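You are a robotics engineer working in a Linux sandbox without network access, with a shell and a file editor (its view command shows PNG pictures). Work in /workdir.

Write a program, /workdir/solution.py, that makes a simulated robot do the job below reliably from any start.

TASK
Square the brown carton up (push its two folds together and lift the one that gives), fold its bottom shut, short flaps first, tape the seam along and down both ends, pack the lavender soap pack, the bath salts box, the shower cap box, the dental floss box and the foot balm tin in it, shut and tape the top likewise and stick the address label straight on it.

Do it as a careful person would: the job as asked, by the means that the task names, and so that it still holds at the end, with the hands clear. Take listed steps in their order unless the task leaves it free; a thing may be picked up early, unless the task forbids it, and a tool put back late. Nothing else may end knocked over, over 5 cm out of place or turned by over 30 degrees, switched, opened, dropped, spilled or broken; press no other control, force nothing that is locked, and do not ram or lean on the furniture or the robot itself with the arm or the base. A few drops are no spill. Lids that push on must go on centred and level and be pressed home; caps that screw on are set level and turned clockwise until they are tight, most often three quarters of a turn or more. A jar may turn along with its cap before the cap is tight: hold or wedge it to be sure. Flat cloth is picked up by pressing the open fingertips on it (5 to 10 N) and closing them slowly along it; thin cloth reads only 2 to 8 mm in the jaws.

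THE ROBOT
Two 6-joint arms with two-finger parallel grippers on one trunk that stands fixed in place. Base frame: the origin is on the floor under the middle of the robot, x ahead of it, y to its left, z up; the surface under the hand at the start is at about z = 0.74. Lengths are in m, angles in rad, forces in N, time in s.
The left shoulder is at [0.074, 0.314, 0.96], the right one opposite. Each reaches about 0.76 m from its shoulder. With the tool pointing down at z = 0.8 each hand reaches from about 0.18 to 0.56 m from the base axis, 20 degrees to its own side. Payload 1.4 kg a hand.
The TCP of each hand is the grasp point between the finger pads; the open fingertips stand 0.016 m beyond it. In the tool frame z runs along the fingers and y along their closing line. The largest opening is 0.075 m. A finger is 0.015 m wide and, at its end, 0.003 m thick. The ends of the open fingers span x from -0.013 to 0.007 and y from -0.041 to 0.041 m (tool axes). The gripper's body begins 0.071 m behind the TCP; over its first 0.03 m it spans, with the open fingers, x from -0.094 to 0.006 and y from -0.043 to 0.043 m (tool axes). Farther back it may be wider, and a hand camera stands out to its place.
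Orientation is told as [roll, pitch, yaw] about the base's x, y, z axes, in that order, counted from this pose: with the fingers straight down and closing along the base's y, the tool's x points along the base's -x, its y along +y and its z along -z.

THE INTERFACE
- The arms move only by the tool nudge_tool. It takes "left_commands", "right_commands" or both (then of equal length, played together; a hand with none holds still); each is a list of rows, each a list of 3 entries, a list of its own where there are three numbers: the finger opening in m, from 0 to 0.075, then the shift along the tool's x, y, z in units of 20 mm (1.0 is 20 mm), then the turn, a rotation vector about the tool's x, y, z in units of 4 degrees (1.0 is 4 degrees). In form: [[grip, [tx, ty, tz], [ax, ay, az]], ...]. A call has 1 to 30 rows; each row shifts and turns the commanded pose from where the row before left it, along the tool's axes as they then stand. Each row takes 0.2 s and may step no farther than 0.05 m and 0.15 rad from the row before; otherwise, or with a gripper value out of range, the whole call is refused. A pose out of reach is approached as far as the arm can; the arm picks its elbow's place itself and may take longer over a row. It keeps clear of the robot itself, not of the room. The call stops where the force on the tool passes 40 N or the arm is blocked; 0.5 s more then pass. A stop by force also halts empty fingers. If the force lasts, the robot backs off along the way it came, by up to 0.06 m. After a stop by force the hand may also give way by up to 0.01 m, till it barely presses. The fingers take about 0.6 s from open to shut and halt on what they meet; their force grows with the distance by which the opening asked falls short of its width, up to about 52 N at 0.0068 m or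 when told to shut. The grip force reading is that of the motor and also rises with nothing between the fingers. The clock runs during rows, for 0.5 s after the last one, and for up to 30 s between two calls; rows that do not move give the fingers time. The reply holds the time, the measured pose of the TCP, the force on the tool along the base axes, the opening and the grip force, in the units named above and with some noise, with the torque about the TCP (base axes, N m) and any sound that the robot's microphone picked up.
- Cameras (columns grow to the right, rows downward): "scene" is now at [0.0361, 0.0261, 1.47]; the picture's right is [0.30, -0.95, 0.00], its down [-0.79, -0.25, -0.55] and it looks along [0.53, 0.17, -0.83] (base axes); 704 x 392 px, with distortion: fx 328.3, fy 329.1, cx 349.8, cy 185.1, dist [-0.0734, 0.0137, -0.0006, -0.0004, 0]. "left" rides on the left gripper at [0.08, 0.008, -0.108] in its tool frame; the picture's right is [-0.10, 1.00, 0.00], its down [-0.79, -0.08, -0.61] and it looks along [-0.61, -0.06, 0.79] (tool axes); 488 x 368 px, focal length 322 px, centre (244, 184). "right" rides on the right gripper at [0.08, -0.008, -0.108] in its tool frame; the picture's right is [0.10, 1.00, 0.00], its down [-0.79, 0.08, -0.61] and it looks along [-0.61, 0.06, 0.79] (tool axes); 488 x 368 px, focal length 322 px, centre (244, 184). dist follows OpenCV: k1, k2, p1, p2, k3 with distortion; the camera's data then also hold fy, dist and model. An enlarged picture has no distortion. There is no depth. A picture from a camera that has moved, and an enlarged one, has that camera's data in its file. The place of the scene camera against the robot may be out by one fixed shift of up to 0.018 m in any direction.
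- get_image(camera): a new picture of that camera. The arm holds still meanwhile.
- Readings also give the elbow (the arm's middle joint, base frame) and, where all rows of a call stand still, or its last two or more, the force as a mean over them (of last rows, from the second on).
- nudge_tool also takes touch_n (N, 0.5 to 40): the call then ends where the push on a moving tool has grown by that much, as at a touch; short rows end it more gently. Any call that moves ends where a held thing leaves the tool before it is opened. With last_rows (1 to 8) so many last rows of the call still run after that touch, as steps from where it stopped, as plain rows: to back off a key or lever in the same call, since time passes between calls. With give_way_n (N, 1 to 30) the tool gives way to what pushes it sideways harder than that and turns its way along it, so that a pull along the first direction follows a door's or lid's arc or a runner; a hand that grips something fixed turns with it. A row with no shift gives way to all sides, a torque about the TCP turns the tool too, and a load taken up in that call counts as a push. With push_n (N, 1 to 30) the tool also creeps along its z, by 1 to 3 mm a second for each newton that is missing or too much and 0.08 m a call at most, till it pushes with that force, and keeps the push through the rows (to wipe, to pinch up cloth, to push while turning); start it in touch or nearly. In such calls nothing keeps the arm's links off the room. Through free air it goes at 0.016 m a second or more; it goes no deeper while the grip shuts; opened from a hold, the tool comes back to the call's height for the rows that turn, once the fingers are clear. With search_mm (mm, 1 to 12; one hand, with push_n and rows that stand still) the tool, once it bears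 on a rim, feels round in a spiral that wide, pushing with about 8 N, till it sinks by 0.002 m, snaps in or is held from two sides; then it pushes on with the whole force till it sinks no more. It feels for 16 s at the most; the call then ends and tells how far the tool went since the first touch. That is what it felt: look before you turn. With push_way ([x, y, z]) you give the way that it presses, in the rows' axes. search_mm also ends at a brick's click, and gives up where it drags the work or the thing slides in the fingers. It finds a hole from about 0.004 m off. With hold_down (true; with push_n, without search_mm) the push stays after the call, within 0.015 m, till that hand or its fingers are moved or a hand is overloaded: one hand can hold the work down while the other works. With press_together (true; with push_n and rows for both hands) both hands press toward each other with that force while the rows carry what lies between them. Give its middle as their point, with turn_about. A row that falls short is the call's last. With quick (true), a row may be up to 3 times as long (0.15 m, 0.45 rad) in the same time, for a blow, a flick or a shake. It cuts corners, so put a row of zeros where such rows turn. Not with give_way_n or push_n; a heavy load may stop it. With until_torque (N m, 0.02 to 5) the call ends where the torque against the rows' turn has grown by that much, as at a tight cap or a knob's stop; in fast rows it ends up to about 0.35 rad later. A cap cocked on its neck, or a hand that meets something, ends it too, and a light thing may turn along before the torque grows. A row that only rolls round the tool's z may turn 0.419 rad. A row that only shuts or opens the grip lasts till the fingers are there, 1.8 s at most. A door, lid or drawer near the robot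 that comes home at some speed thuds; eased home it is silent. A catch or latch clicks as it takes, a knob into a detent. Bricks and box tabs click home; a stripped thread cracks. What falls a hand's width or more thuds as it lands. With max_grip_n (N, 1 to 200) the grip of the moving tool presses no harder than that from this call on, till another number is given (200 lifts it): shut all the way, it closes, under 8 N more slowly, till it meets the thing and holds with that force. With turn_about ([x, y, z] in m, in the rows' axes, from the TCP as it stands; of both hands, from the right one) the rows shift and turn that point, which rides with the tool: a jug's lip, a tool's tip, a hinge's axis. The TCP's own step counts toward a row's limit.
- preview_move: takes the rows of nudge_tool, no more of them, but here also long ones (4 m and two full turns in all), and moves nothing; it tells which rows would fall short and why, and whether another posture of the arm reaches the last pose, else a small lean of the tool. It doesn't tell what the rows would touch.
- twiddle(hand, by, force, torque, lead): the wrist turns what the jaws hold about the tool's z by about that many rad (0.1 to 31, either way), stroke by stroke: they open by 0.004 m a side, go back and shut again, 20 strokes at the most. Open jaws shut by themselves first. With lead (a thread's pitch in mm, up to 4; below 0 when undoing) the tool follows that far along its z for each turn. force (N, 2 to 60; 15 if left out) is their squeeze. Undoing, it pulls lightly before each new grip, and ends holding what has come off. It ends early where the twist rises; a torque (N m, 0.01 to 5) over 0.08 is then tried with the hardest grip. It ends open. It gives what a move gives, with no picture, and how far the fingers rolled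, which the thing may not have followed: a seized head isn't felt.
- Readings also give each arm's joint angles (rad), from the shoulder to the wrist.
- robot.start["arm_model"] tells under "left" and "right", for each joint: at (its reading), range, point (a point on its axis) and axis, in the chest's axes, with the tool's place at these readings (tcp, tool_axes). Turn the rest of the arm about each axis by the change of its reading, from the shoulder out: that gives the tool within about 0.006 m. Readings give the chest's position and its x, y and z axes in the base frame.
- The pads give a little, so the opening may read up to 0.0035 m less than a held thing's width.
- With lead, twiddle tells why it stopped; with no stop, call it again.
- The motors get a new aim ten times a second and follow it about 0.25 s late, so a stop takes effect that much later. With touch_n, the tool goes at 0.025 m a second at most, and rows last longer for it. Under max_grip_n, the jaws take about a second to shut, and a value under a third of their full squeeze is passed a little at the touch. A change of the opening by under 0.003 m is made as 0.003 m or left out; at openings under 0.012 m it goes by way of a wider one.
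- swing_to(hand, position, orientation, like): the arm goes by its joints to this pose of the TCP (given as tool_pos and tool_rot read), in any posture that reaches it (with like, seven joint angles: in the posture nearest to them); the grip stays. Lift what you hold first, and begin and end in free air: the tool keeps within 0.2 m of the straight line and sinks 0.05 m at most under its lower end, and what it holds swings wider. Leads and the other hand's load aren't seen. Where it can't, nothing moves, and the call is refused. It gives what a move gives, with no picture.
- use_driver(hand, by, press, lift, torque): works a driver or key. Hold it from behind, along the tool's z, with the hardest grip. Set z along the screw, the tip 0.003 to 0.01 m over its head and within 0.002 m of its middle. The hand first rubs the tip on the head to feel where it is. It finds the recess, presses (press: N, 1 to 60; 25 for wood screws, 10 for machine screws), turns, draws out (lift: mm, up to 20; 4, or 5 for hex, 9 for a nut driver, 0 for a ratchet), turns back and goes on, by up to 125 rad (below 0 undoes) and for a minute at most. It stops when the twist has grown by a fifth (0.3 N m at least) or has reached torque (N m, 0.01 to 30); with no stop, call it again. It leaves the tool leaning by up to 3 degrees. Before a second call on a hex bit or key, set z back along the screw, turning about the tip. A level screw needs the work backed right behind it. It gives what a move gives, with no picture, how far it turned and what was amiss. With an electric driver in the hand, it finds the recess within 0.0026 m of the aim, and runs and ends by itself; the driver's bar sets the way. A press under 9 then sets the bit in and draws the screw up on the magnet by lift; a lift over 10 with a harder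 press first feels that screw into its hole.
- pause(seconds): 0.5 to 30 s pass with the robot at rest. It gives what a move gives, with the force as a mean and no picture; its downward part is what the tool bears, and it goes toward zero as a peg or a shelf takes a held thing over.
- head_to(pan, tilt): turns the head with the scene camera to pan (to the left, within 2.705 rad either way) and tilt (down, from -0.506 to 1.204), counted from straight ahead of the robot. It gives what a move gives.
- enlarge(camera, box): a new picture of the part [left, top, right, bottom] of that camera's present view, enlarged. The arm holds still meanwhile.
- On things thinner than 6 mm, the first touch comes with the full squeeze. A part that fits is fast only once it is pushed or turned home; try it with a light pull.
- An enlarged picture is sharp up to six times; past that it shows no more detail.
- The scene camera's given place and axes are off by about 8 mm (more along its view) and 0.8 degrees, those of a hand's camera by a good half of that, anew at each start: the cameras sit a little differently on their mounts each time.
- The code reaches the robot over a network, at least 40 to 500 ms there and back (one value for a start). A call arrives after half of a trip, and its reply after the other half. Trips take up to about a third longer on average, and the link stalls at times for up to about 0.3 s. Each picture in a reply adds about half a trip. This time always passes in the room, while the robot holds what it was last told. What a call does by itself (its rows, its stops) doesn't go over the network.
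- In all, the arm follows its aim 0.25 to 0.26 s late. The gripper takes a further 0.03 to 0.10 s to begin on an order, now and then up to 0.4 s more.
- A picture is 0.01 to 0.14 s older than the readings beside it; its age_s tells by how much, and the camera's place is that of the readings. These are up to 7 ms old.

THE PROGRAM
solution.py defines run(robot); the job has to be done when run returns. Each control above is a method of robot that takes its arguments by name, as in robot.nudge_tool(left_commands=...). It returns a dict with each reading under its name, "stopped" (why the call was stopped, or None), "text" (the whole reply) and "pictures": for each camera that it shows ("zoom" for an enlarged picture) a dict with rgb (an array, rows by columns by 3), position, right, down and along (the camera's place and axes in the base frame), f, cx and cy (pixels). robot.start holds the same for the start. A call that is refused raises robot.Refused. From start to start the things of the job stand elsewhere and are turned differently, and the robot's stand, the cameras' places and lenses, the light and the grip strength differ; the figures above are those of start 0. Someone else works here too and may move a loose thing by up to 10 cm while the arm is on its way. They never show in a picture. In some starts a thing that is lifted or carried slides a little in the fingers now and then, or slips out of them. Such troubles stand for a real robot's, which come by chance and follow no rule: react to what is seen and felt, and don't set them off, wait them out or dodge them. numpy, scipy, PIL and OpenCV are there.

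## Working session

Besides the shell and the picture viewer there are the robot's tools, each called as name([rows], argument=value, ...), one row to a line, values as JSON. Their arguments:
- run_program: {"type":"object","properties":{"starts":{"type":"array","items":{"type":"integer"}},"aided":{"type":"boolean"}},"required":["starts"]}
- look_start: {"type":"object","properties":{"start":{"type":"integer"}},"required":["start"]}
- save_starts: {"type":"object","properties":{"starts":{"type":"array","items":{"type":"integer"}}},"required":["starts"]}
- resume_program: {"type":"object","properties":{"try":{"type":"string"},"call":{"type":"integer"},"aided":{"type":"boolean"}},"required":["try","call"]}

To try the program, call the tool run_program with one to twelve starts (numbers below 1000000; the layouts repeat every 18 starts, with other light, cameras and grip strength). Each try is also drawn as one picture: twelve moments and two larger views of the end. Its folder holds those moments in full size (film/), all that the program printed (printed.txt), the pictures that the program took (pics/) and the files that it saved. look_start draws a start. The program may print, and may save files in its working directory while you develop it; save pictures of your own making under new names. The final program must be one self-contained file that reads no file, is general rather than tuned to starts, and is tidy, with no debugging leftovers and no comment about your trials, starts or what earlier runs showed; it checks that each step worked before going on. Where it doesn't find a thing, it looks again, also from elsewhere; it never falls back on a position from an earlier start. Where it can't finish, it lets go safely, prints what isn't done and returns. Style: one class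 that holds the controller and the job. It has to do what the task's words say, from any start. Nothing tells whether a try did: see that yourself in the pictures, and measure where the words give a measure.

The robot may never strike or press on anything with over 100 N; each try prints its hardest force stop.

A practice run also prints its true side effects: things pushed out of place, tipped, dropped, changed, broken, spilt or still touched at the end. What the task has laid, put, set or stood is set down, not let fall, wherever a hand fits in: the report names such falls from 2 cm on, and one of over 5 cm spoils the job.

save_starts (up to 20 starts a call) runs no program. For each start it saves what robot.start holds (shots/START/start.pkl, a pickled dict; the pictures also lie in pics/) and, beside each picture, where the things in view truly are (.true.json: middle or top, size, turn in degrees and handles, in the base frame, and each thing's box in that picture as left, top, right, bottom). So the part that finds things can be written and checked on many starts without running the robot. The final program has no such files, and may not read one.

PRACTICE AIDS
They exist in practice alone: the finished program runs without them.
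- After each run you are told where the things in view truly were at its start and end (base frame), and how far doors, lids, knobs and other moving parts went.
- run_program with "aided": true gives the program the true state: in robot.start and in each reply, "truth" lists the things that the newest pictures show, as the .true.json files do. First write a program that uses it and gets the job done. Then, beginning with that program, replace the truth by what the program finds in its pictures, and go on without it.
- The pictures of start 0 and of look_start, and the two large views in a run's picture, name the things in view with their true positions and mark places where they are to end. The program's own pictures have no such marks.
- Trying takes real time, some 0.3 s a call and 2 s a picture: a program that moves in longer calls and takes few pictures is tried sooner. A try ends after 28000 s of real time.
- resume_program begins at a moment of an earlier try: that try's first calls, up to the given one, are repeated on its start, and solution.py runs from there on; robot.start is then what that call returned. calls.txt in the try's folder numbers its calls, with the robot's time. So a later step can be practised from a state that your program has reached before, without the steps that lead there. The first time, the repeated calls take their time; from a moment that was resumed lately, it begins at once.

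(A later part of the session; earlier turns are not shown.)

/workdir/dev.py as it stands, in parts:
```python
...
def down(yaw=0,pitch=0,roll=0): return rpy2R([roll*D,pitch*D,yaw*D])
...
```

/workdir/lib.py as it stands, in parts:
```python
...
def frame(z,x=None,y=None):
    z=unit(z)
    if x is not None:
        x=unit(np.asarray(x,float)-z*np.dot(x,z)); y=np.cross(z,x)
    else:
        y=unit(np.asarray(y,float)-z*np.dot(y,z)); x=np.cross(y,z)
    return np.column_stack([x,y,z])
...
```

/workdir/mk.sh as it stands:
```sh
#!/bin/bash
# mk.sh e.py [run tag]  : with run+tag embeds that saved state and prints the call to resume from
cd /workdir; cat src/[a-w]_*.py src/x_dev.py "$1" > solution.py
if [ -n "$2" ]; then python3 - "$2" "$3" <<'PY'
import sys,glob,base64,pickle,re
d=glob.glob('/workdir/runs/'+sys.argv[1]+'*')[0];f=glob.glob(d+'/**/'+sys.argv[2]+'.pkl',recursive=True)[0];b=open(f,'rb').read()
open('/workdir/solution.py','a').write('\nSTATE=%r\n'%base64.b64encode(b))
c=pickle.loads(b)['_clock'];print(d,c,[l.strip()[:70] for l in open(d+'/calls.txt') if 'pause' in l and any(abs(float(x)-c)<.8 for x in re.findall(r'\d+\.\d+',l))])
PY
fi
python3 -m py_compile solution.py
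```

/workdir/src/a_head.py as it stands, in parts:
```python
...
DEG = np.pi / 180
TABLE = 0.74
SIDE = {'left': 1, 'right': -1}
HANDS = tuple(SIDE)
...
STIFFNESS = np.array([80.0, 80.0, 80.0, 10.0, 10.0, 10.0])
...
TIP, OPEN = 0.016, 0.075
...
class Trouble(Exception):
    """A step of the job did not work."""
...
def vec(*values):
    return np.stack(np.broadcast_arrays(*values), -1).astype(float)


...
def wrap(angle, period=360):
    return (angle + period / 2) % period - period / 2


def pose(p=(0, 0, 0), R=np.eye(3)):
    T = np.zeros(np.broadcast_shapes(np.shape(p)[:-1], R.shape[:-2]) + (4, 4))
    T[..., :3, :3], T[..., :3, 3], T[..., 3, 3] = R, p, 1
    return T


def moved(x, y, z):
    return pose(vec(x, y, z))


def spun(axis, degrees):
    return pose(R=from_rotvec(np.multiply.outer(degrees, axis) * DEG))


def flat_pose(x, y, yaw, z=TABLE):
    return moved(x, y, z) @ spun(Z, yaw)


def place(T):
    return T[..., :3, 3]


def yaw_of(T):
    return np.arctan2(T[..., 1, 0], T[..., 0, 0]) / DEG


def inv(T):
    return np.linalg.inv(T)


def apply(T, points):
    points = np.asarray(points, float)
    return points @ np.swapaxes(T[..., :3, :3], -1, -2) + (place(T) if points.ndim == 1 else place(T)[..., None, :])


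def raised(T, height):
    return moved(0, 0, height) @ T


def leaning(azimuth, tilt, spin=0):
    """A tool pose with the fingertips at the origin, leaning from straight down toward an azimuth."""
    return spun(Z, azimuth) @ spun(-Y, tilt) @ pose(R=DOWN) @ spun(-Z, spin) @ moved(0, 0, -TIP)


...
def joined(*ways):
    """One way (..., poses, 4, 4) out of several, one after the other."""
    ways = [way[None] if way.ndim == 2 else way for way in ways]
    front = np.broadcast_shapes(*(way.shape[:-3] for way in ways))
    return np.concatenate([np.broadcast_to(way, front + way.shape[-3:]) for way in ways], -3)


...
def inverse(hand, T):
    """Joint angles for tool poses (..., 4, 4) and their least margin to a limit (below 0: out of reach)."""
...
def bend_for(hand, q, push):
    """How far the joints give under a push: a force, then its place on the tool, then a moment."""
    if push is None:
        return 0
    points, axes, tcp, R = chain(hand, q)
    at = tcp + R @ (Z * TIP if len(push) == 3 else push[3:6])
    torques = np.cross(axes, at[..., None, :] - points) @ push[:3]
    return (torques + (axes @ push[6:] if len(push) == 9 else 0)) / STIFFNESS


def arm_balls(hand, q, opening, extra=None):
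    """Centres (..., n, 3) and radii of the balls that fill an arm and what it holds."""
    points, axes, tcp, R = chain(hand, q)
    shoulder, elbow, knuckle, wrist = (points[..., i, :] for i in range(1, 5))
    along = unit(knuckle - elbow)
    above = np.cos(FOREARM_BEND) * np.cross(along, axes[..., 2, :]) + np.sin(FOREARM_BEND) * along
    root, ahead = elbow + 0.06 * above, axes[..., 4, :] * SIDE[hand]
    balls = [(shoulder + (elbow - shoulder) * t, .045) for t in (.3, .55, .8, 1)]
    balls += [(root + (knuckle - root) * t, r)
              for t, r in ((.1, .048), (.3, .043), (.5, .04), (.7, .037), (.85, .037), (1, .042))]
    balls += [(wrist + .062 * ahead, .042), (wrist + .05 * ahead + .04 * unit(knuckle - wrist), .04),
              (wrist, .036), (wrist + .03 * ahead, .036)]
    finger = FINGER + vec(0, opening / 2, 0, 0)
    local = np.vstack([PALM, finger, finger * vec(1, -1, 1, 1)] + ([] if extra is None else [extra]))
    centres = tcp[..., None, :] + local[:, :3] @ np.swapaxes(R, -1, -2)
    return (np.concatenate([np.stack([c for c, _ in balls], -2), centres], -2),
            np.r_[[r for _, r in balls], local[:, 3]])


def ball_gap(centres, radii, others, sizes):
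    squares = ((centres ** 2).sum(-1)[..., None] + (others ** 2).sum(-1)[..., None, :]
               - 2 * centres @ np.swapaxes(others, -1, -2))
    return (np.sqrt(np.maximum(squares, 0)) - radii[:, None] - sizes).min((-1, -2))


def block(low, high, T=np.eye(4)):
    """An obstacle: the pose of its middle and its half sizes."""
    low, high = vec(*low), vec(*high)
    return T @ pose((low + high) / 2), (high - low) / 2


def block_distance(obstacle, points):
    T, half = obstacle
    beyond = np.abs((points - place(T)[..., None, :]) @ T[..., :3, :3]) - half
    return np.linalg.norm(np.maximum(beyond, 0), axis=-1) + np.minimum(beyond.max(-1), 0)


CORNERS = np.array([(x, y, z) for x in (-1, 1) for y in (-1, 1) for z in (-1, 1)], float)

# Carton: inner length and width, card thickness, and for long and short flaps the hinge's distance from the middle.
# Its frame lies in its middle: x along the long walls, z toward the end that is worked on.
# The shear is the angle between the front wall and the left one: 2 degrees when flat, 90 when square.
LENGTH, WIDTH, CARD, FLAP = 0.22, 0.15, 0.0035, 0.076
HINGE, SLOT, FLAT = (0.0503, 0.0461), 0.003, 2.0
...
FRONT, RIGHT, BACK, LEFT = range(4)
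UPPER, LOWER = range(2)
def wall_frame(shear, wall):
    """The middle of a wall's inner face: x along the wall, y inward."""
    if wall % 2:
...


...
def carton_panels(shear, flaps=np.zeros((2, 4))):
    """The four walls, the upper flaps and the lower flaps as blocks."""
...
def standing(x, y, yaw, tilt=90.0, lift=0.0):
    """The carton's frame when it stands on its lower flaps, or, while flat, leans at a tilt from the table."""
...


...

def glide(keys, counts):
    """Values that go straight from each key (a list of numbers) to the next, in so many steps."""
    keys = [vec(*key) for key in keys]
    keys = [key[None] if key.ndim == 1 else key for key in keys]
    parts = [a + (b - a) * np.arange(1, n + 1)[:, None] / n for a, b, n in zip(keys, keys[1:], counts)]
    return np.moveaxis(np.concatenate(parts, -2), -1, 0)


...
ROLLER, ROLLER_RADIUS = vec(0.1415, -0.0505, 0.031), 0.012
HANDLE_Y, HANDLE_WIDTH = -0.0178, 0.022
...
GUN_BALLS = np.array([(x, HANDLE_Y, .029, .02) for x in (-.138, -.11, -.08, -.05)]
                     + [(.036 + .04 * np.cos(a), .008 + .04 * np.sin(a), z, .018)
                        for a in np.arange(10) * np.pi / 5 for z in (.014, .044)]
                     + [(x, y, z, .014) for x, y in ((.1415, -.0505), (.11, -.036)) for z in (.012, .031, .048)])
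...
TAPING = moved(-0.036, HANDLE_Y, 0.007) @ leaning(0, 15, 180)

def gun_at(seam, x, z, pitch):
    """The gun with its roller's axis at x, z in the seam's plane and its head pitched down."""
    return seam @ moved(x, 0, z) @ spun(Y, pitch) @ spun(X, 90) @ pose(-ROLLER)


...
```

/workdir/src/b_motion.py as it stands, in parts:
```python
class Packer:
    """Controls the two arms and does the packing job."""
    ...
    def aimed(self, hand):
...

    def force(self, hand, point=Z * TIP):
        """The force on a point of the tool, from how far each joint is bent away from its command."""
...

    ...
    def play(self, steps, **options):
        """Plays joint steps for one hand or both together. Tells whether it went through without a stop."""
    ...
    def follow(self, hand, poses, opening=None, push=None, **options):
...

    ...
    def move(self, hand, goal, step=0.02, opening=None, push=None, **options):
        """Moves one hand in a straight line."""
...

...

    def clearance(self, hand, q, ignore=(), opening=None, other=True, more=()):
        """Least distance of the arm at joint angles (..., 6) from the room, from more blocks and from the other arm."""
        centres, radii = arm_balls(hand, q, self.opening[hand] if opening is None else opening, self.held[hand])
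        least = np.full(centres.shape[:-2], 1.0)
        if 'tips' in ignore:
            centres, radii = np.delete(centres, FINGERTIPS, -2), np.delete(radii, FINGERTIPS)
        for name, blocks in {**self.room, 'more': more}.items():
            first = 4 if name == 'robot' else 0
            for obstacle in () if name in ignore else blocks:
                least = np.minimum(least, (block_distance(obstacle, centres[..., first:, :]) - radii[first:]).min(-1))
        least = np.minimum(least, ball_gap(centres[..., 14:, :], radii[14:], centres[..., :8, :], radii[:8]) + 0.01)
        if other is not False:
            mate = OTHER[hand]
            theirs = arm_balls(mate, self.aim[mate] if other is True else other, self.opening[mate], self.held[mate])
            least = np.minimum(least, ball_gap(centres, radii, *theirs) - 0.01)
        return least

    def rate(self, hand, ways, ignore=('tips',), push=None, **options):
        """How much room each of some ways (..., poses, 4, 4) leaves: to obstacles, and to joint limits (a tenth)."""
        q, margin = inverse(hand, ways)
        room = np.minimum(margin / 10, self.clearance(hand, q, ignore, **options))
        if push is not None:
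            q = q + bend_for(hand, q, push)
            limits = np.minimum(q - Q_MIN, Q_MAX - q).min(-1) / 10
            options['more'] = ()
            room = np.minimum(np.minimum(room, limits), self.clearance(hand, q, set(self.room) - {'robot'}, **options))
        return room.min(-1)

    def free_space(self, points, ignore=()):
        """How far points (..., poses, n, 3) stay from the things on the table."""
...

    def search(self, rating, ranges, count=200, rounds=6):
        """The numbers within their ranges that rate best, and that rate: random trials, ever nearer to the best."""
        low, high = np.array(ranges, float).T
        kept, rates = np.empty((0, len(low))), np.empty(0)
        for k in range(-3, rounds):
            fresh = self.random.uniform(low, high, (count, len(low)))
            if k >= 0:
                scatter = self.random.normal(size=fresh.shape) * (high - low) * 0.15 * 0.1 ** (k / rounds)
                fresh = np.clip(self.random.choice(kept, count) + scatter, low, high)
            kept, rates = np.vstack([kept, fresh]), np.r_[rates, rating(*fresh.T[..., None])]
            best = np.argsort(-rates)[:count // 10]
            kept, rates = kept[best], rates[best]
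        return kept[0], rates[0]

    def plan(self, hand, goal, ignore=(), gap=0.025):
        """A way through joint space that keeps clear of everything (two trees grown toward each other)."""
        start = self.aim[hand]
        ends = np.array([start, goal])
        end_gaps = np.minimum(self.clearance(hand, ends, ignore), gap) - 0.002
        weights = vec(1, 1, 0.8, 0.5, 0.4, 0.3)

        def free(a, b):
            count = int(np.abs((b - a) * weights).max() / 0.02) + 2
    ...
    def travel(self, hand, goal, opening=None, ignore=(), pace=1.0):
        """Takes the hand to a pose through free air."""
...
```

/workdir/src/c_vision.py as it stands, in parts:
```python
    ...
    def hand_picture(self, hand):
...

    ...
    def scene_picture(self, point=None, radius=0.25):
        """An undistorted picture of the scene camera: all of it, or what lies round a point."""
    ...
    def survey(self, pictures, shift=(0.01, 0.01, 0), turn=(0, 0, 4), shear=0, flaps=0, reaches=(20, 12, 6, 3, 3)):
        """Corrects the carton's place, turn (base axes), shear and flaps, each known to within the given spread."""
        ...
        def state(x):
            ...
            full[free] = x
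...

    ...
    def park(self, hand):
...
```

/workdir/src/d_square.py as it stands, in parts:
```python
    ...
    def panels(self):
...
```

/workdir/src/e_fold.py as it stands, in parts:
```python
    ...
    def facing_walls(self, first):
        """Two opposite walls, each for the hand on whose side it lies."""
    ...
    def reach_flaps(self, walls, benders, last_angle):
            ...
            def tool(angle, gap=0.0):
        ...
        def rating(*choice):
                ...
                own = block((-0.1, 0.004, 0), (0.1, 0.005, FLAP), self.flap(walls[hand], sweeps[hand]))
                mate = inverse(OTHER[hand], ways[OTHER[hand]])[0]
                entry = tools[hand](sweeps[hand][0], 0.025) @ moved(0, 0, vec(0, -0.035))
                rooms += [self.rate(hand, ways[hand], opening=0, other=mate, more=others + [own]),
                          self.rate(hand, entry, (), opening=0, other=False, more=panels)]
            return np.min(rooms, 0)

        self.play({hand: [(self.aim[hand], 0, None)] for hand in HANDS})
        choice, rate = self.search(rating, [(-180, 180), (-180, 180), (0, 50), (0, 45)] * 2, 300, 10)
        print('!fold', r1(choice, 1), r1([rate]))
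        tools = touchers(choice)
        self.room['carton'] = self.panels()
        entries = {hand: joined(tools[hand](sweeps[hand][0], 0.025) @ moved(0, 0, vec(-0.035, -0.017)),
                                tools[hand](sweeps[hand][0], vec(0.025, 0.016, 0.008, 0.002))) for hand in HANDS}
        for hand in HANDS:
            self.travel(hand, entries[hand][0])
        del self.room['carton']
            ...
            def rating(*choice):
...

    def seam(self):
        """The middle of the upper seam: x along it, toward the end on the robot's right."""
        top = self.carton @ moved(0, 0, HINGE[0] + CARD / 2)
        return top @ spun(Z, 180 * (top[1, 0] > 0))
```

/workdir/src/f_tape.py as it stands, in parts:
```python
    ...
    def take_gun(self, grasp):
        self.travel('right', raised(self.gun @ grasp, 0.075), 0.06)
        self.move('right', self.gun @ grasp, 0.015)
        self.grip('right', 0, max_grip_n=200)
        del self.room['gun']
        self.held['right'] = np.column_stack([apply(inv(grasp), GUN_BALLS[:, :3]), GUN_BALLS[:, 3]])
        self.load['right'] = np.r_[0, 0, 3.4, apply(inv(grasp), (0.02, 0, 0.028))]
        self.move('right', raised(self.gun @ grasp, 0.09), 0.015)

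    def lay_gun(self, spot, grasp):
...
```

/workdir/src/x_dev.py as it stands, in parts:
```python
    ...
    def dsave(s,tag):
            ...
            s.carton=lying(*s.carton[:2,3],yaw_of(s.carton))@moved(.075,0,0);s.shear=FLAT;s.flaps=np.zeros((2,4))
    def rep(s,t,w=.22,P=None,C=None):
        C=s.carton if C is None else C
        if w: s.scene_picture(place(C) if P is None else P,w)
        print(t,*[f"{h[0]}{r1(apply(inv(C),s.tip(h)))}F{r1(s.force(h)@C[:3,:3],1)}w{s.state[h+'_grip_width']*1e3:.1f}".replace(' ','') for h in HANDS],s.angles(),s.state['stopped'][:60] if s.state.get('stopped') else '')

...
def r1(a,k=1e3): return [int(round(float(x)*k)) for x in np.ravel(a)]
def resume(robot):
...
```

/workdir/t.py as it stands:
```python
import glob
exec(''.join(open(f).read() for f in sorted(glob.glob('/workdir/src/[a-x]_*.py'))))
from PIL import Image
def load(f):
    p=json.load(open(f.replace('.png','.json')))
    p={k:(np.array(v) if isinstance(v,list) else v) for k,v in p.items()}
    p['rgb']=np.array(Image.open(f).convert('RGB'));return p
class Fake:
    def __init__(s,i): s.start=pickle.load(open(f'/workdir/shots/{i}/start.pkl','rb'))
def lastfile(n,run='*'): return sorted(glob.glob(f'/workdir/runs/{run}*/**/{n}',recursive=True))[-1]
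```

```bash
cd /workdir && python3 - <<'E'
import re
p='src/b_motion.py';s=open(p).read()
a=s.index('    def search(self');b=s.index('    def plan(self')
s=s[:a]+'''    def search(self, rating, ranges, enough=-np.inf):
        """The numbers within their ranges that rate best, and that rate. It tries anew while that is not enough.

        Clouds of random trials move toward their best members and shrink; the worse half is dropped now and then.
        """
        low, high = np.array(ranges, float).T
        best, best_rate = None, -np.inf

        def rated(trials):
            nonlocal best, best_rate
            numbers = low + trials.reshape(-1, len(low)) * (high - low)
            rates = rating(*numbers.T[..., None])
            if rates.max() > best_rate:
                best, best_rate = numbers[rates.argmax()], rates.max()
            return rates.reshape(trials.shape[:-1])

        for _ in range(3):
            trials = self.random.random((3, 192, len(low)))
            middles = np.vstack(trials)[np.argsort(-np.concatenate([rated(part) for part in trials]))[:12], None]
            spreads = np.full(middles.shape, 0.18)
            for k in range(6 + len(low)):
                size = 192 // len(middles)
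                trials = np.clip(middles + spreads * self.random.normal(size=(len(middles), size, len(low))), 0, 1)
                rates = rated(trials)
                elite = np.take_along_axis(trials, np.argsort(-rates)[:, :size // 5, None], 1)
                weights = np.log((size // 5 + 0.5) / np.arange(1, size // 5 + 1))[None]
                weights /= weights.sum()
                spreads = np.sqrt(0.6 * spreads ** 2 + 0.4 * weights @ (elite - middles) ** 2)
                middles = weights @ elite
                if (k + 1) % (2 + len(low) // 6) == 0:
                    kept = np.argsort(-rates.max(1))[:max(len(middles) // 2, 1)]
                    middles, spreads = middles[kept], spreads[kept]
            if best_rate >= enough:
                break
        return best, best_rate

'''+s[b:]
s=s.replace('''    def clearance(self, hand, q, ignore=(), opening=None, other=True, more=()):
        """Least distance of the arm at joint angles (..., 6) from the room, from more blocks and from the other arm."""
        centres, radii = arm_balls(hand, q, self.opening[hand] if opening is None else opening, self.held[hand])
''','''    def clearance(self, hand, q, ignore=(), opening=None, other=True, more=(), held=None):
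        """Least distance of the arm at joint angles (..., 6) from the room, from more blocks and from the other arm."""
        centres, radii = arm_balls(hand, q, self.opening[hand] if opening is None else opening,
                                   self.held[hand] if held is None else held)
''')
open(p,'w').write(s)
p='src/e_fold.py';s=open(p).read();s=s.replace("(0, 45)] * 2, 300, 10)","(0, 45)] * 2, 0.006)");open(p,'w').write(s)
E
grep -n "self.search" -A3 src/d_square.py | tail -8; sed -n 92,104p src/d_square.py
```

```text
28-        print('!pinch', r1([along]), r1([side, skew, roll, rate], 1))
29-        start, press = pinch(along, side, skew, 0, OPEN), np.r_[-20 * Z, contact(side, 0.071)]
30-        self.travel('right', raised(start, 0.025), OPEN)
--
95:        choice, rate = self.search(rating, [(-0.085, -0.02), (-1, 1), (-30, 30), (least_lean, 60),
96-                                            (0.045, 0.09), (-1, 1), (-25, 25), (0.3, 0.5), (y - 0.12, y + 0.12),
97-                                            (-150, -40), (40, 80), (35, 60), (-70, 20), (-110, 0), (0, 20)], 300, 12)
98-        self.opening['right'] = OPEN
        self.opening['right'] = 0
        x, y = place(self.carton)[:2]
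        least_lean = max(20, 57 + self.flaps[UPPER, BACK])
        choice, rate = self.search(rating, [(-0.085, -0.02), (-1, 1), (-30, 30), (least_lean, 60),
                                            (0.045, 0.09), (-1, 1), (-25, 25), (0.3, 0.5), (y - 0.12, y + 0.12),
                                            (-150, -40), (40, 80), (35, 60), (-70, 20), (-110, 0), (0, 20)], 300, 12)
        self.opening['right'] = OPEN
        print('!plan', r1(choice[[0, 4, 7, 8]]), r1(choice[[1, 5]] > 0, 1), r1(choice[[2, 3, 6, 9, 10, 11, 12, 13, 14]], 1), r1([rate]))
        return layout(*choice)

    def shear_now(self, grips):
        """The shear that follows from where the two hands hold the front and the back flap."""
        front, back = (self.tool(hand) @ inv(grips[hand]) for hand in HANDS)
```

```bash
cd /workdir && sed -i 's/(-110, 0), (0, 20)\], 300, 12)/(-110, 0), (0, 20)], 0.008)/' src/d_square.py && git init -q . 2>/dev/null; python3 - <<'E'
p='src/e_fold.py';s=open(p).read()
s=s[:s.index('    def seam(self)')].rstrip()+'\n'
open(p,'w').write(s)
p='src/a_head.py';s=open(p).read()
s=s.replace('''def glide(keys''','''def corners_of(blocks):
    return np.concatenate([apply(T, CORNERS * half) for T, half in blocks], -2)


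def rim_of(T, half):
    """Points on the edges of a block."""
    steps = np.linspace(-1, 1, 5)
    grid = vec(steps[:, None, None], steps[:, None], steps).reshape(-1, 3)
    return apply(T, grid[(np.abs(grid) == 1).sum(1) > 1] * half)


def seam_of(carton):
    """The middle of the upper seam: x along it, toward the end that lies away from the robot and to its right."""
    return carton @ moved(0, 0, HINGE[0] + CARD / 2) @ spun(Z, 180 * (carton[..., 0, 0] < carton[..., 1, 0]))


def glide(keys''')
s=s.replace('''def gun_at(seam''','''def gun_balls(grasp):
    return np.column_stack([apply(inv(grasp), GUN_BALLS[:, :3]), GUN_BALLS[:, 3]])


def gun_at(seam''')
open(p,'w').write(s)
p='src/f_tape.py';s=open(p).read()
s=s.replace("np.column_stack([apply(inv(grasp), GUN_BALLS[:, :3]), GUN_BALLS[:, 3]])","gun_balls(grasp)")
s+='''
    def taping_poses(self, carton, press_x, press_tilt, hold_x, hold_y, azimuth, tilt, spin):
        """The seam, and where the left hand first presses the flaps shut and later holds the carton down."""
        seam = seam_of(carton)
        return (seam, seam @ moved(press_x, 0, 0.001) @ leaning(0, press_tilt),
                seam @ moved(hold_x, hold_y, 0.001) @ leaning(azimuth, tilt, spin))

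    def taping_rate(self, carton, first, second, change_x, third, fourth, last, *left):
        seam, press, hold = self.taping_poses(carton, *left)
        box = [block((-0.1135, -0.0785, -0.2), (0.1135, 0.0785, 0), seam)]
        keys = [(0.15, -TAIL, first)] * 2 + [(ROLLED, 0, first), (0.105, 0.012, second), (change_x, 0.012, third),
                                             (-0.1135, 0.012, fourth), (-ROLLED, -TAIL - 0.02, last),
                                             (-ROLLED - 0.015, -TAIL - 0.02, CUTTING)]
        gun = gun_at(seam, *glide(keys, (1, 1, 1, 2, 2, 1, 2))) @ TAPING
        presses, holds = raised(press, vec(0, 0.06)), raised(hold, vec(0, 0.025))
        options = dict(ignore=('gun',), opening=HANDLE_WIDTH, held=gun_balls(TAPING))
        holding = inverse('left', holds)[0]
        room = np.min([self.rate('left', joined(presses, holds), ('tips', 'gun'), -HOLD_DOWN * Z, opening=0.05,
                                 other=False, more=box),
                       self.rate('right', gun[:, :5], other=inverse('left', press)[0], **options),
                       self.rate('right', gun[:, 4:5], other=holding[:, 1:], **options),
                       self.rate('right', gun[:, 4:], other=holding[:, :1], **options)], 0)
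        return np.minimum(room, 0.016) - (0.07 * np.abs(left[3]) + 3e-5 * (left[1] + left[5]))[:, 0]

    def roller(self, seam):
        return apply(inv(seam) @ self.tool('right') @ inv(TAPING), ROLLER)

    def roll(self, seam, *goal):
        """Takes the roller on to (x, z, pitch, push along x, push along z) and steers it back onto the seam."""
        change = np.abs(vec(*goal) - self.rolling[:5])
        count = int(np.ceil(max(*(change / (0.005, 0.005, 4, 1.5, 1.5)), 1)))
        goal = np.r_[goal, np.clip(self.rolling[5] - 0.7 * self.roller(seam)[1], -0.025, 0.025)]
        x, z, pitch, along, upward, aside = glide([self.rolling, goal], [count])
        pushes = np.column_stack([vec(along, 0, upward) @ seam[:3, :3].T, np.tile(apply(inv(TAPING), ROLLER), (count, 1))])
        self.rolling = goal
        if not self.follow('right', gun_at(seam @ moved(0, aside, 0), x, z, pitch) @ TAPING, 0, pushes):
            raise Trouble('the tape gun met something')
        self.rollrep(seam)
        return self.roller(seam)

    def tape(self):
        """Presses the long flaps shut and runs one strip of tape up the one end, along the seam and down the other."""
        ranges = [(85, 110), (60, 100), (-0.04, 0.05), (25, 90), (15, 50), (15, 48),
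                  (-0.08, -0.04), (0, 50), (-0.085, 0.085), (-0.055, 0.055), (-180, 180), (0, 55), (-180, 180)]
        first, second, change_x, third, fourth, last, *left = self.arrange(self.taping_rate, ranges, 0.006)
        seam, press, hold = self.taping_poses(self.carton, *left)
        self.room['carton'] = self.panels()
        self.park('left')
        self.take_gun(TAPING)
        self.travel('left', raised(press, 0.08), 0.068)
        self.move('left', raised(press, 0.048), 0.01)
        self.play({'left': [self.steps('left', [raised(press, 0.048 * (1 - k))], 0.068 - 0.034 * k,
                                       -Z * min(HOLD_DOWN, 2 + 26 * k))[0] for k in np.linspace(0, 1, 14)]})
        self.flaps[UPPER, ::2] = 90
        self.survey([self.scene_picture(place(self.carton), 0.22), self.hand_picture('left')], (0.008, 0.008, 0))
        seam, _, hold = self.taping_poses(self.carton, *left)
        self.rep('shut',0)
        self.room['carton'] = self.panels()
        self.rolling = vec(0.15, -TAIL, first, 0, 0, 0)
        self.travel('right', gun_at(seam, *self.rolling[:3]) @ TAPING)
        self.dsave('ready')
        self.run_tape(seam, hold, first, second, change_x, third, fourth, last)

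    def run_tape(self, seam, hold, first, second, change_x, third, fourth, last):
        self.roll(seam, ROLLED + 0.01, -TAIL, first, 0, 0)
        self.roll(seam, ROLLED, -TAIL, first, 0, 0)
        self.roll(seam, ROLLED, -TAIL, first, -5, 0)
        self.roll(seam, ROLLED, -0.035, first, -5, 2)
        self.roll(seam, ROLLED, -0.015, first, -5, 2)
        wall = self.roll(seam, ROLLED, -0.008, first, -2.5, 2)[0]
        for z in np.arange(-0.004, 0.04, 0.004):
            if self.roll(seam, ROLLED, z, first, -2.5, 2)[0] < wall - 0.005:
                break
        self.roll(seam, 0.11, z, first, -2, 0)
        self.roll(seam, 0.105, 0.012, first, -2, -7)
        for x, pitch in glide([(0.105, first), (0.09, second), (change_x, third)], (1, int((0.11 - change_x) / 0.025))).T:
            self.roll(seam, x, 0.012, pitch, -2, -7)
        self.roll(seam, x, 0.012, pitch, 0, -7)
        self.move('left', self.aimed('left'))
        self.move('left', raised(self.aimed('left'), 0.025), 0.008)
        self.rep('off')
        self.travel('left', raised(hold, 0.025), 0.05)
        self.move('left', hold, 0.008)
        self.follow('left', [hold] * 3, push=np.outer(vec(0.3, 0.7, 1), -HOLD_DOWN * Z))
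        self.rep('hold')
        for x, pitch in glide([(change_x, third), (-0.095, fourth)], [int((change_x + 0.11) / 0.025)]).T:
            self.roll(seam, x, 0.012, pitch, -2, -7)
        top = self.roll(seam, -0.102, 0.012, fourth, -2, -3)[2]
        for x in np.arange(-0.106, -0.15, -0.004):
            if self.roll(seam, x, 0.012, fourth, -2, -3)[2] < top - 0.005:
                break
        self.roll(seam, x, -0.004, fourth, 0, -2)
        self.roll(seam, -ROLLED, -0.008, fourth, 5, -2)
        for z, pitch in glide([(-0.008, fourth), (-TAIL - 0.02, last)], [3]).T:
            self.roll(seam, -ROLLED, z, pitch, 5, -2)
        self.dsave('down')
        for pitch in (55, 62, CUTTING):
            self.roll(seam, -ROLLED, z, pitch, 5, -2)
            self.scene_picture(apply(seam, (-0.11, 0, 0)), .15)
        self.roll(seam, -ROLLED - 0.005, z, CUTTING, 0, 0)
        self.roll(seam, -ROLLED - 0.025, z, CUTTING, 0, 0)
        self.roll(seam, -ROLLED - 0.025, z + 0.04, CUTTING, 0, 0)
        self.rep('cut')
'''
open(p,'w').write(s)
p='src/a_head.py';s=open(p).read()
s=s.replace('''

def gun_balls''','''
# The roller's distance from the carton's middle on an end wall, the tape's length down it, the pitch that cuts.
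ROLLED, TAIL, CUTTING = LENGTH / 2 + CARD + ROLLER_RADIUS, 0.055, 72.0
HOLD_DOWN = 17.0


def gun_balls''')
open(p,'w').write(s)
p='src/x_dev.py';s=open(p).read()
s=s.replace('''    def rep(s,t''','''    def rollrep(s,S):
        RP=apply(inv(TAPING),ROLLER);L=inv(S)@s.tool('right')@inv(TAPING)
        print(' ',*r1(s.rolling[[0,5,1]]),'>',*r1(s.roller(S)),'p',round(np.arctan2(-L[2,0],L[0,0])/DEG),'F',*r1(s.force('right',RP)@S[:3,:3],1),s.state.get('text','').partition('sound')[2][:60])
    def rep(s,t''')
open(p,'w').write(s)
E
cat > src/e_move.py <<'E'

    # ---------------------------------------------------------------- moving the carton between both hands

    def hull(self):
        """The block that holds the carton, in the carton's frame."""
        corners = corners_of(carton_panels(self.shear, self.flaps))
        return block(corners.min(0), corners.max(0))

    def arrange(self, rating, ranges, enough):
        """The best numbers for a step, as rating(carton, *numbers) judges. Where need be, the carton is moved first."""
        def anywhere(x, y, yaw, *choice):
            carton = flat_pose(x, y, yaw, self.carton[2, 3])
            away = np.hypot(x - self.carton[0, 3], y - self.carton[1, 3]) + 0.002 * np.abs(yaw - now)
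            return np.minimum(rating(carton, *choice), self.berth(carton @ middle, half)) - 0.005 * away[:, 0]

        self.room.pop('carton', None)
        for attempt in range(4):
            choice, rate = self.search(lambda *choice: rating(self.carton, *choice), ranges, enough)
            print('!here', np.round(choice, 3), r1([rate]))
            if rate >= enough * (1 - attempt / 2):
                return choice
            (middle, half), now = self.hull(), yaw_of(self.carton)
            spot, rate = self.search(anywhere, [(0.28, 0.52), (-0.28, 0.15), (now - 90, now + 90)] + ranges, enough)
            print('!there', np.round(spot, 3), r1([rate]))
            self.shift(*spot[:3])
        raise Trouble('there is no place on the table where both arms can work on the carton')

    def berth(self, T, half):
        """The room that a block has on its way (..., poses, 4, 4), less a margin: to the things and the table's edge."""
        points = rim_of(T, half)
        return np.minimum(self.free_space(points, ('carton',)) - 0.012, points[..., 0].min((-1, -2)) - self.edge + 0.01)

    def shift(self, x, y, yaw=None, tip=False):
        """Takes the carton between the hands and sets it down as near as can be to a place and turn.

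        With tip, its worked end is tipped a quarter turn downward. Without a yaw, the held walls face left and right.
        """
        (middle, half), start = self.hull(), self.carton
        self.room.pop('carton', None)
        self.opening.update(left=CLAMP_OPENING, right=CLAMP_OPENING)

        def layout(first, roll, counts, mid_x, mid_y, mid_turn, lift, end_x, end_y, turn, along, *leans):
            ways, tilts, last_tilts = leans[:2], leans[2:4], leans[4:]
            keys = [(*start[:2, 3], 0, 0, 0, *tilts)] * 2 + [(*start[:2, 3], 0, 0, 0.012, *tilts)]
            keys += [(mid_x, mid_y, mid_turn, roll / 2, lift, *((a + b) / 2 for a, b in zip(tilts, last_tilts)))]
            keys += [(end_x, end_y, turn, roll, height, *last_tilts) for height in (0.012, -0.004)]
            values = glide(keys, counts)
            carton = flat_pose(*values[:3]) @ pose(R=start[:3, :3]) @ spun((Y, X)[first], values[3])
            carton = raised(carton, TABLE + values[4] - corners_of([(carton @ middle, half)])[..., 2].min(-1))
            walls = self.facing_walls(first)
            faces = {hand: carton @ wall_frame(self.shear, walls[hand]) @ moved(along * SIDE[hand], -CARD, 0) @ spun(X, 90)
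                     for hand in HANDS}
            return carton, faces, {hand: leaning(ways[i], values[5 + i]) for i, hand in enumerate(HANDS)}

        def best(first, roll):
            axis = start[:3, 1 - first]
            wish = wrap(90 - np.arctan2(axis[1], axis[0]) / DEG if yaw is None else yaw - yaw_of(start @ spun((Y, X)[first], roll)), 180)

            def rating(*choice):
                carton, faces, leans = layout(first, roll, (1, 0, 2, 2, 0), *choice)
                poses = {hand: joined(faces[hand][:, :1] @ moved(0, 0, 0.025) @ leans[hand][:, :1], faces[hand] @ leans[hand],
                                      faces[hand][:, -1:] @ moved(0, 0, 0.025) @ leans[hand][:, -1:]) for hand in HANDS}
                box = [(joined(carton[:, :1], carton, carton[:, -1:]) @ middle, half)]
                room = np.min([self.rate('left', poses['left'], other=inverse('right', poses['right'])[0], more=box),
                               self.rate('right', poses['right'], other=False, more=box),
                               self.berth(carton[:, 1:] @ middle, half) + 0.005], 0)
                mid_x, mid_y, mid_turn, lift, end_x, end_y, turn, along = choice[:8]
                miss = np.hypot(end_x - x, end_y - y) + 0.002 * np.abs(turn - wish)
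                detour = (np.hypot(2 * mid_x - end_x - start[0, 3], 2 * mid_y - end_y - start[1, 3]) + lift
                          + 0.002 * np.abs(2 * mid_turn - turn) + 0.001 * sum(np.abs(tilt) for tilt in choice[10:]))
                return np.minimum(room, 0.012) - (0.03 * miss + 0.003 * detour)[:, 0]

            spots = [(0.27, 0.52), (-0.28, 0.15), (wish / 2 - 70, wish / 2 + 70)]
            ranges = spots + [(0.012, 0.08)] + spots + [(-0.025, 0.025)] + [(-270, 270)] * 2 + [(-25, 50)] * 4
            choice, rate = self.search(rating, ranges, 0.004)
            return rate, first, roll, choice

        options = [best(first, roll) for first in (FRONT, RIGHT) for roll in ((90, -90) if tip else (0,))
                   if abs(start[2, 1 - first]) < 0.5
                   and (not tip or (start @ spun((Y, X)[first], roll))[2, 2] < start[2, 2] - 0.5)]
        rate, first, roll, choice = max(options, key=lambda option: option[0])
        print('!shift', r1([o[0] for o in options]), first, roll, r1(choice[[0, 1, 3, 4, 5]]), r1(choice[[2, 6]], 1), r1(choice[8:], 1))
        count = 8 if tip else 6
        carton, faces, leans = layout(first, roll, (1, 3, count, count, 4), *choice)

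        def steps(rows, gap, squeeze, weight):
            return {hand: self.steps(hand, faces[hand][rows] @ moved(0, 0, gap) @ leans[hand][rows],
                                     push=np.reshape(weight, (-1, 1)) * Z / 2 - np.reshape(squeeze, (-1, 1)) * faces[hand][rows, :3, 2])
                    for hand in HANDS}

        self.room['carton'] = [(start @ middle, half)]
        for hand in HANDS:
            self.travel(hand, faces[hand][0] @ moved(0, 0, 0.03) @ leans[hand][0], CLAMP_OPENING)
        del self.room['carton']
        squeeze, rising = 5 + 2 * self.weight, np.linspace(0.25, 1, 4)
        self.play(steps([0] * 9, vec(0.02, 0.012, 0.007, 0.003, 0.001, 0, 0, 0, 0), np.r_[[0] * 5, squeeze * rising], 0))
        self.rep('clamp',0)
        rows = np.arange(len(carton))
        bearing = self.weight * np.minimum(np.minimum(rows, rows[::-1]) / 2, 1)
        self.play(steps(rows[:4 + count], 0, squeeze, bearing[:4 + count]))
        self.rep('mid',.25,C=carton[3 + count])
        self.play(steps(rows[4 + count:], 0, squeeze, bearing[4 + count:]))
        self.rep('down',0,C=carton[-1])
        self.play(steps([-1] * 8, vec(0, 0, 0, 0, 0.004, 0.01, 0.02, 0.03), np.r_[squeeze * (1 - rising), [0] * 4], 0))
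        self.carton = raised(carton[-1], 0.004)
        self.survey([self.scene_picture(place(self.carton), 0.24)], (0.012, 0.012, 0), (0, 0, 5), 0, 0, (30, 20, 12, 6, 3, 3))
        self.rep('set',0)
E
python3 - <<'E'
p='/workdir/src/a_head.py';s=open(p).read()
s=s.replace("HOLD_DOWN = 17.0","HOLD_DOWN, CLAMP_OPENING = 17.0, 0.05")
s=s.replace("    parts = [a + (b - a) * np.arange(1, n + 1)[:, None] / n for a, b, n in zip(keys, keys[1:], counts)]\n    return np.moveaxis(np.concatenate(parts, -2), -1, 0)",
"    keys = np.broadcast_arrays(*keys)\n    parts = [a + (b - a) * np.arange(1, n + 1)[:, None] / n for a, b, n in zip(keys, keys[1:], counts) if n]\n    return np.moveaxis(np.concatenate(parts, -2), -1, 0)")
open(p,'w').write(s)
E
cat > e.py <<'E'
def run(robot):
    s=resume(robot);s.edge=.18;s.weight=1.0
    s.lay_gun(s.gun,TAPING)
    s.tape()
E
./mk.sh e.py 056 gun && time python3 dry.py 7
```

```text
/workdir/runs/056_start7 258.4 ['114 258.4 s pause']
dry ok 77 calls ['!here [100.184  93.842   0.042  87.718  35.356  39.971  -0.051  30.432  -0.056   0.055 -29.864  53.023  46.365] [1]', '!there [  0.446  -0.07  151.593  87.47   82.755   0.037  86.618  38.9    42.602  -0.064  46.386  -0.071   0.054 -81.136  45.721 156.969] [9]', '!shift [-10, 10] 1 0 [450, -29, 49, 438, -62] [0, 10] [-248, -38, -20, 45, -19, 50]', '!here [ 102.815  100.       0.047   86.61    42.946   44.951   -0.068   45.873   -0.034    0.055  -67.653   42.593 -180.   ] [6]', '!cmdgap [46, 287, 7] roll 1320', '!cmdgap [45, 287, 4] roll 1320', '!cmdgap [43, 287, 2] roll 1320', '!cmdgap [42, 287, 0] roll 1320', '!cmdgap [40, 287, -2] roll 1320', '!cmdgap [52, 287, 1] roll 1320']
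real	1m10.019s
user	1m1.812s
sys	0m5.773s
```

```bash
cd /workdir && python3 - <<'E'
p='src/a_head.py';s=open(p).read()
a=s.index("    at = tcp + R @ (Z * TIP if len(push)");b=s.index("def arm_balls")
s=s[:a]+'''    size = push.shape[-1]
    at = tcp + (R @ (Z * TIP if size == 3 else push[..., 3:6])[..., None])[..., 0]
    torques = (np.cross(axes, at[..., None, :] - points) * push[..., None, :3]).sum(-1)
    return (torques + ((axes * push[..., None, 6:]).sum(-1) if size == 9 else 0)) / STIFFNESS


'''+s[b:]
s=s.replace('''def gun_at(seam''','''def roller_push(seam, along, upward):
    force = np.multiply(seam[..., :3, 0], along[..., None]) + upward[..., None] * Z
    return np.concatenate(np.broadcast_arrays(force, apply(inv(TAPING), ROLLER)), -1)


def gun_at(seam''')
open(p,'w').write(s)
p='src/f_tape.py';s=open(p).read()
s=s.replace('''        pushes = np.column_stack([vec(along, 0, upward) @ seam[:3, :3].T, np.tile(apply(inv(TAPING), ROLLER), (count, 1))])
''','').replace("@ TAPING, 0, pushes)","@ TAPING, 0,\n                           roller_push(seam, along, upward))")
s=s.replace('''                       self.rate('right', gun[:, 4:], other=holding[:, :1], **options)], 0)''','''                       self.rate('right', gun[:, 4:], other=holding[:, :1], **options),
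                       self.rate('right', gun[:, 6:8], push=roller_push(seam, vec(-2, 5), vec(-7, -2)), other=False,
                                 **options)], 0)''')
open(p,'w').write(s)
p='src/b_motion.py';s=open(p).read()
s=s.replace("            options['more'] = ()\n","            options.update(more=(), held=np.empty((0, 4)))\n")
open(p,'w').write(s)
E
./mk.sh e.py 056 gun && time python3 dry.py 7
```

```text
/workdir/runs/056_start7 258.4 ['114 258.4 s pause']
dry ok 87 calls ['!here [ 89.417 100.      0.047  74.982  39.495  47.039  -0.072  43.385  -0.054   0.054 -31.275  55.     45.206] [1]', '!there [  0.44   -0.075 157.904  86.607  93.351   0.045  89.776  38.36   40.995  -0.072  47.929   0.004   0.054 -76.389  43.632 147.41 ] [9]', '!shift [-9, 9] 1 0 [417, -53, 66, 447, -54] [2, 6] [100, -22, -19, 46, -22, 47]', '!here [ 98.766  87.362   0.05   86.929  50.     48.     -0.067  21.213  -0.065   0.055 -43.735  49.837  81.625] [0]', '!there [  0.459  -0.07  151.826  87.773  64.54    0.027  78.483  35.683  36.214  -0.076  41.224  -0.038   0.055 -73.699  45.144 159.802] [9]', '!shift [-13, 9] 1 0 [356, -39, 74, 453, -57] [-14, 0] [-257, -32, -15, 49, -15, 50]', '!here [ 91.321  79.846   0.048  83.765  50.     44.584  -0.077  16.182  -0.06    0.055 -39.05   53.496  73.705] [0]', '!there [  0.455  -0.074 144.301  86.865  60.238  -0.017  86.341  37.301  37.584  -0.078  40.876  -0.066   0.055 -76.307  44.708 153.481] [9]', '!shift [-13, 10] 1 0 [457, -27, 58, 471, -53] [0, 2] [129, -36, -19, 50, -20, 50]', '!here [108.249  60.      0.049  78.734  19.76   45.907  -0.079  38.543  -0.056   0.054 -38.013  55.     69.101] [-3]', '!cmdgap [19, 641, 8] roll 1327', '!cmdgap [13, 633, 7] roll 1327']
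real	3m51.212s
user	3m21.839s
sys	0m16.518s
```

```bash
cd /workdir && cat > pf.py <<'E'
exec(open('/workdir/t.py').read())
s=Packer.__new__(Packer);s.random=np.random.default_rng(0);s.__dict__.update(pickle.load(open(lastfile('gun.pkl','056'),'rb')));s.edge=.18;s.held['right']=None;s.room.pop('carton',0)
ranges = [(85, 110), (60, 100), (-0.04, 0.05), (25, 90), (15, 50), (15, 48),(-0.08, -0.04), (0, 50), (-0.085, 0.085), (-0.055, 0.055), (-180, 180), (0, 55), (-180, 180)]
import cProfile,pstats
C=standing(.445,-.09,-25)
cProfile.run("print(s.search(lambda *c:s.taping_rate(C,*c),ranges))",'/tmp/p');pstats.Stats('/tmp/p').sort_stats('tottime').print_stats(7)
E
python3 pf.py | cut -c1-150 | grep -v '^$'; python3 -c "import numpy;print(numpy.__version__)"
```

```text
(array([ 89.3334,  73.6278,   0.0497,  83.5593,  47.5905,  43.9339,  -0.0768,  23.097 ,   0.0079,   0.0476, -60.4984,  41.0072,  84.4814]), np.float64
Fri Jan  1 18:03:12 2027    /tmp/p
         166537 function calls (166524 primitive calls) in 9.748 seconds
   Ordered by: internal time
   List reduced from 189 to 7 due to restriction <7>
   ncalls  tottime  percall  cumtime  percall filename:lineno(function)
     6442    4.904    0.001    4.904    0.001 {method 'reduce' of 'numpy.ufunc' objects}
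      220    2.754    0.013    3.057    0.014 <string>:207(ball_gap)
     1430    1.264    0.001    5.960    0.004 <string>:219(block_distance)
      220    0.147    0.001    0.344    0.002 <string>:188(arm_balls)
      154    0.078    0.001    9.531    0.062 <string>:546(clearance)
      264    0.068    0.000    0.153    0.001 <string>:124(chain)
2.3.5
```

```bash
cd /workdir && python3 - <<'E'
p='src/a_head.py';s=open(p).read()
a=s.index("def ball_gap");b=s.index("def block(low")
s=s[:a]+'''def ball_gap(centres, radii, others, sizes):
    a, b = centres.astype(np.float32), np.swapaxes(others, -1, -2).astype(np.float32)
    gaps = a @ (-2 * b)
    gaps += np.einsum('...i,...i', a, a)[..., None]
    gaps += np.einsum('...ij,...ij->...j', b, b)[..., None, :] + 1e-6
    np.sqrt(gaps, out=gaps)
    gaps -= (radii[:, None] + sizes).astype(np.float32)
    return gaps.reshape(gaps.shape[:-2] + (-1,)).min(-1)


'''+s[b:]
a=s.index("def block_distance");b=s.index("CORNERS =")
s=s[:a]+'''def block_distance(obstacle, points):
    T, half = (np.asarray(part, np.float32) for part in obstacle)
    turn = np.swapaxes(T[..., :3, :3], -1, -2)
    local = turn @ np.swapaxes(np.asarray(points, np.float32), -1, -2) - turn @ T[..., :3, 3:]
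    x, y, z = (np.abs(local[..., i, :]) - half[i] for i in range(3))
    outside = np.sqrt(np.maximum(x, 0) ** 2 + np.maximum(y, 0) ** 2 + np.maximum(z, 0) ** 2)
    return outside + np.minimum(np.maximum(np.maximum(x, y), z), 0)


'''+s[b:]
open(p,'w').write(s)
p='src/b_motion.py';s=open(p).read()
s=s.replace("        least = np.full(centres.shape[:-2], 1.0)\n","        centres, least = centres.astype(np.float32), np.full(centres.shape[:-2], 1.0)\n")
open(p,'w').write(s)
p='src/e_move.py';s=open(p).read()
s=s.replace("[(-25, 50)] * 4","[(-25, 82)] * 4")
s=s.replace('''                room = np.min([self.rate('left', poses['left'], other=inverse('right', poses['right'])[0], more=box),
                               self.rate('right', poses['right'], other=False, more=box),
''','''                push = -squeeze * joined(faces['left'][:, :1], faces['left'], faces['left'][:, -1:])[..., :3, 2]
                room = np.min([self.rate('left', poses['left'], push=push, other=inverse('right', poses['right'])[0], more=box),
                               self.rate('right', poses['right'], push=-push, other=False, more=box),
''')
s=s.replace("        (middle, half), start = self.hull(), self.carton\n","        (middle, half), start, squeeze = self.hull(), self.carton, 5 + 2 * self.weight\n")
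s=s.replace("squeeze, rising = 5 + 2 * self.weight, np.linspace(0.25, 1, 4)","rising = np.linspace(0.25, 1, 4)")
open(p,'w').write(s)
E
python3 pf.py | cut -c1-150 | grep -v '^$' | sed -n 3,11p; ./mk.sh e.py 056 gun && time python3 dry.py 7
```

```text
         180767 function calls (180754 primitive calls) in 1.823 seconds
   Ordered by: internal time
   List reduced from 194 to 7 due to restriction <7>
   ncalls  tottime  percall  cumtime  percall filename:lineno(function)
     1430    0.544    0.000    0.642    0.000 <string>:223(block_distance)
      220    0.462    0.002    0.579    0.003 <string>:207(ball_gap)
     3141    0.135    0.000    0.135    0.000 {method 'reduce' of 'numpy.ufunc' objects}
      220    0.128    0.001    0.287    0.001 <string>:188(arm_balls)
     5720    0.089    0.000    0.089    0.000 <string>:227(<genexpr>)
/workdir/runs/056_start7 258.4 ['114 258.4 s pause']
dry ok 77 calls ['!here [ 89.458 100.      0.047  75.024  39.519  47.036  -0.072  43.407  -0.054   0.054 -31.287  55.     45.24 ] [1]', '!there [  0.452  -0.075 149.945  86.414  68.928   0.022  87.896  36.382  43.766  -0.064  45.324  -0.029   0.054 -68.239  44.682 123.292] [9]', '!shift [7, 11] 1 0 [447, -53, 33, 449, -67] [13, 20] [78, -24, -23, 56, -21, 61]', '!here [ 96.434  61.382   0.024  81.14   42.817  47.582  -0.077  32.91   -0.031   0.055 -67.853  42.643 121.324] [10]', '!cmdgap [78, 396, 5] roll 1335', '!cmdgap [78, 396, 2] roll 1335', '!cmdgap [77, 396, -1] roll 1335', '!cmdgap [85, 396, 2] roll 1335']
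real	0m13.821s
user	0m13.685s
sys	0m0.056s
```

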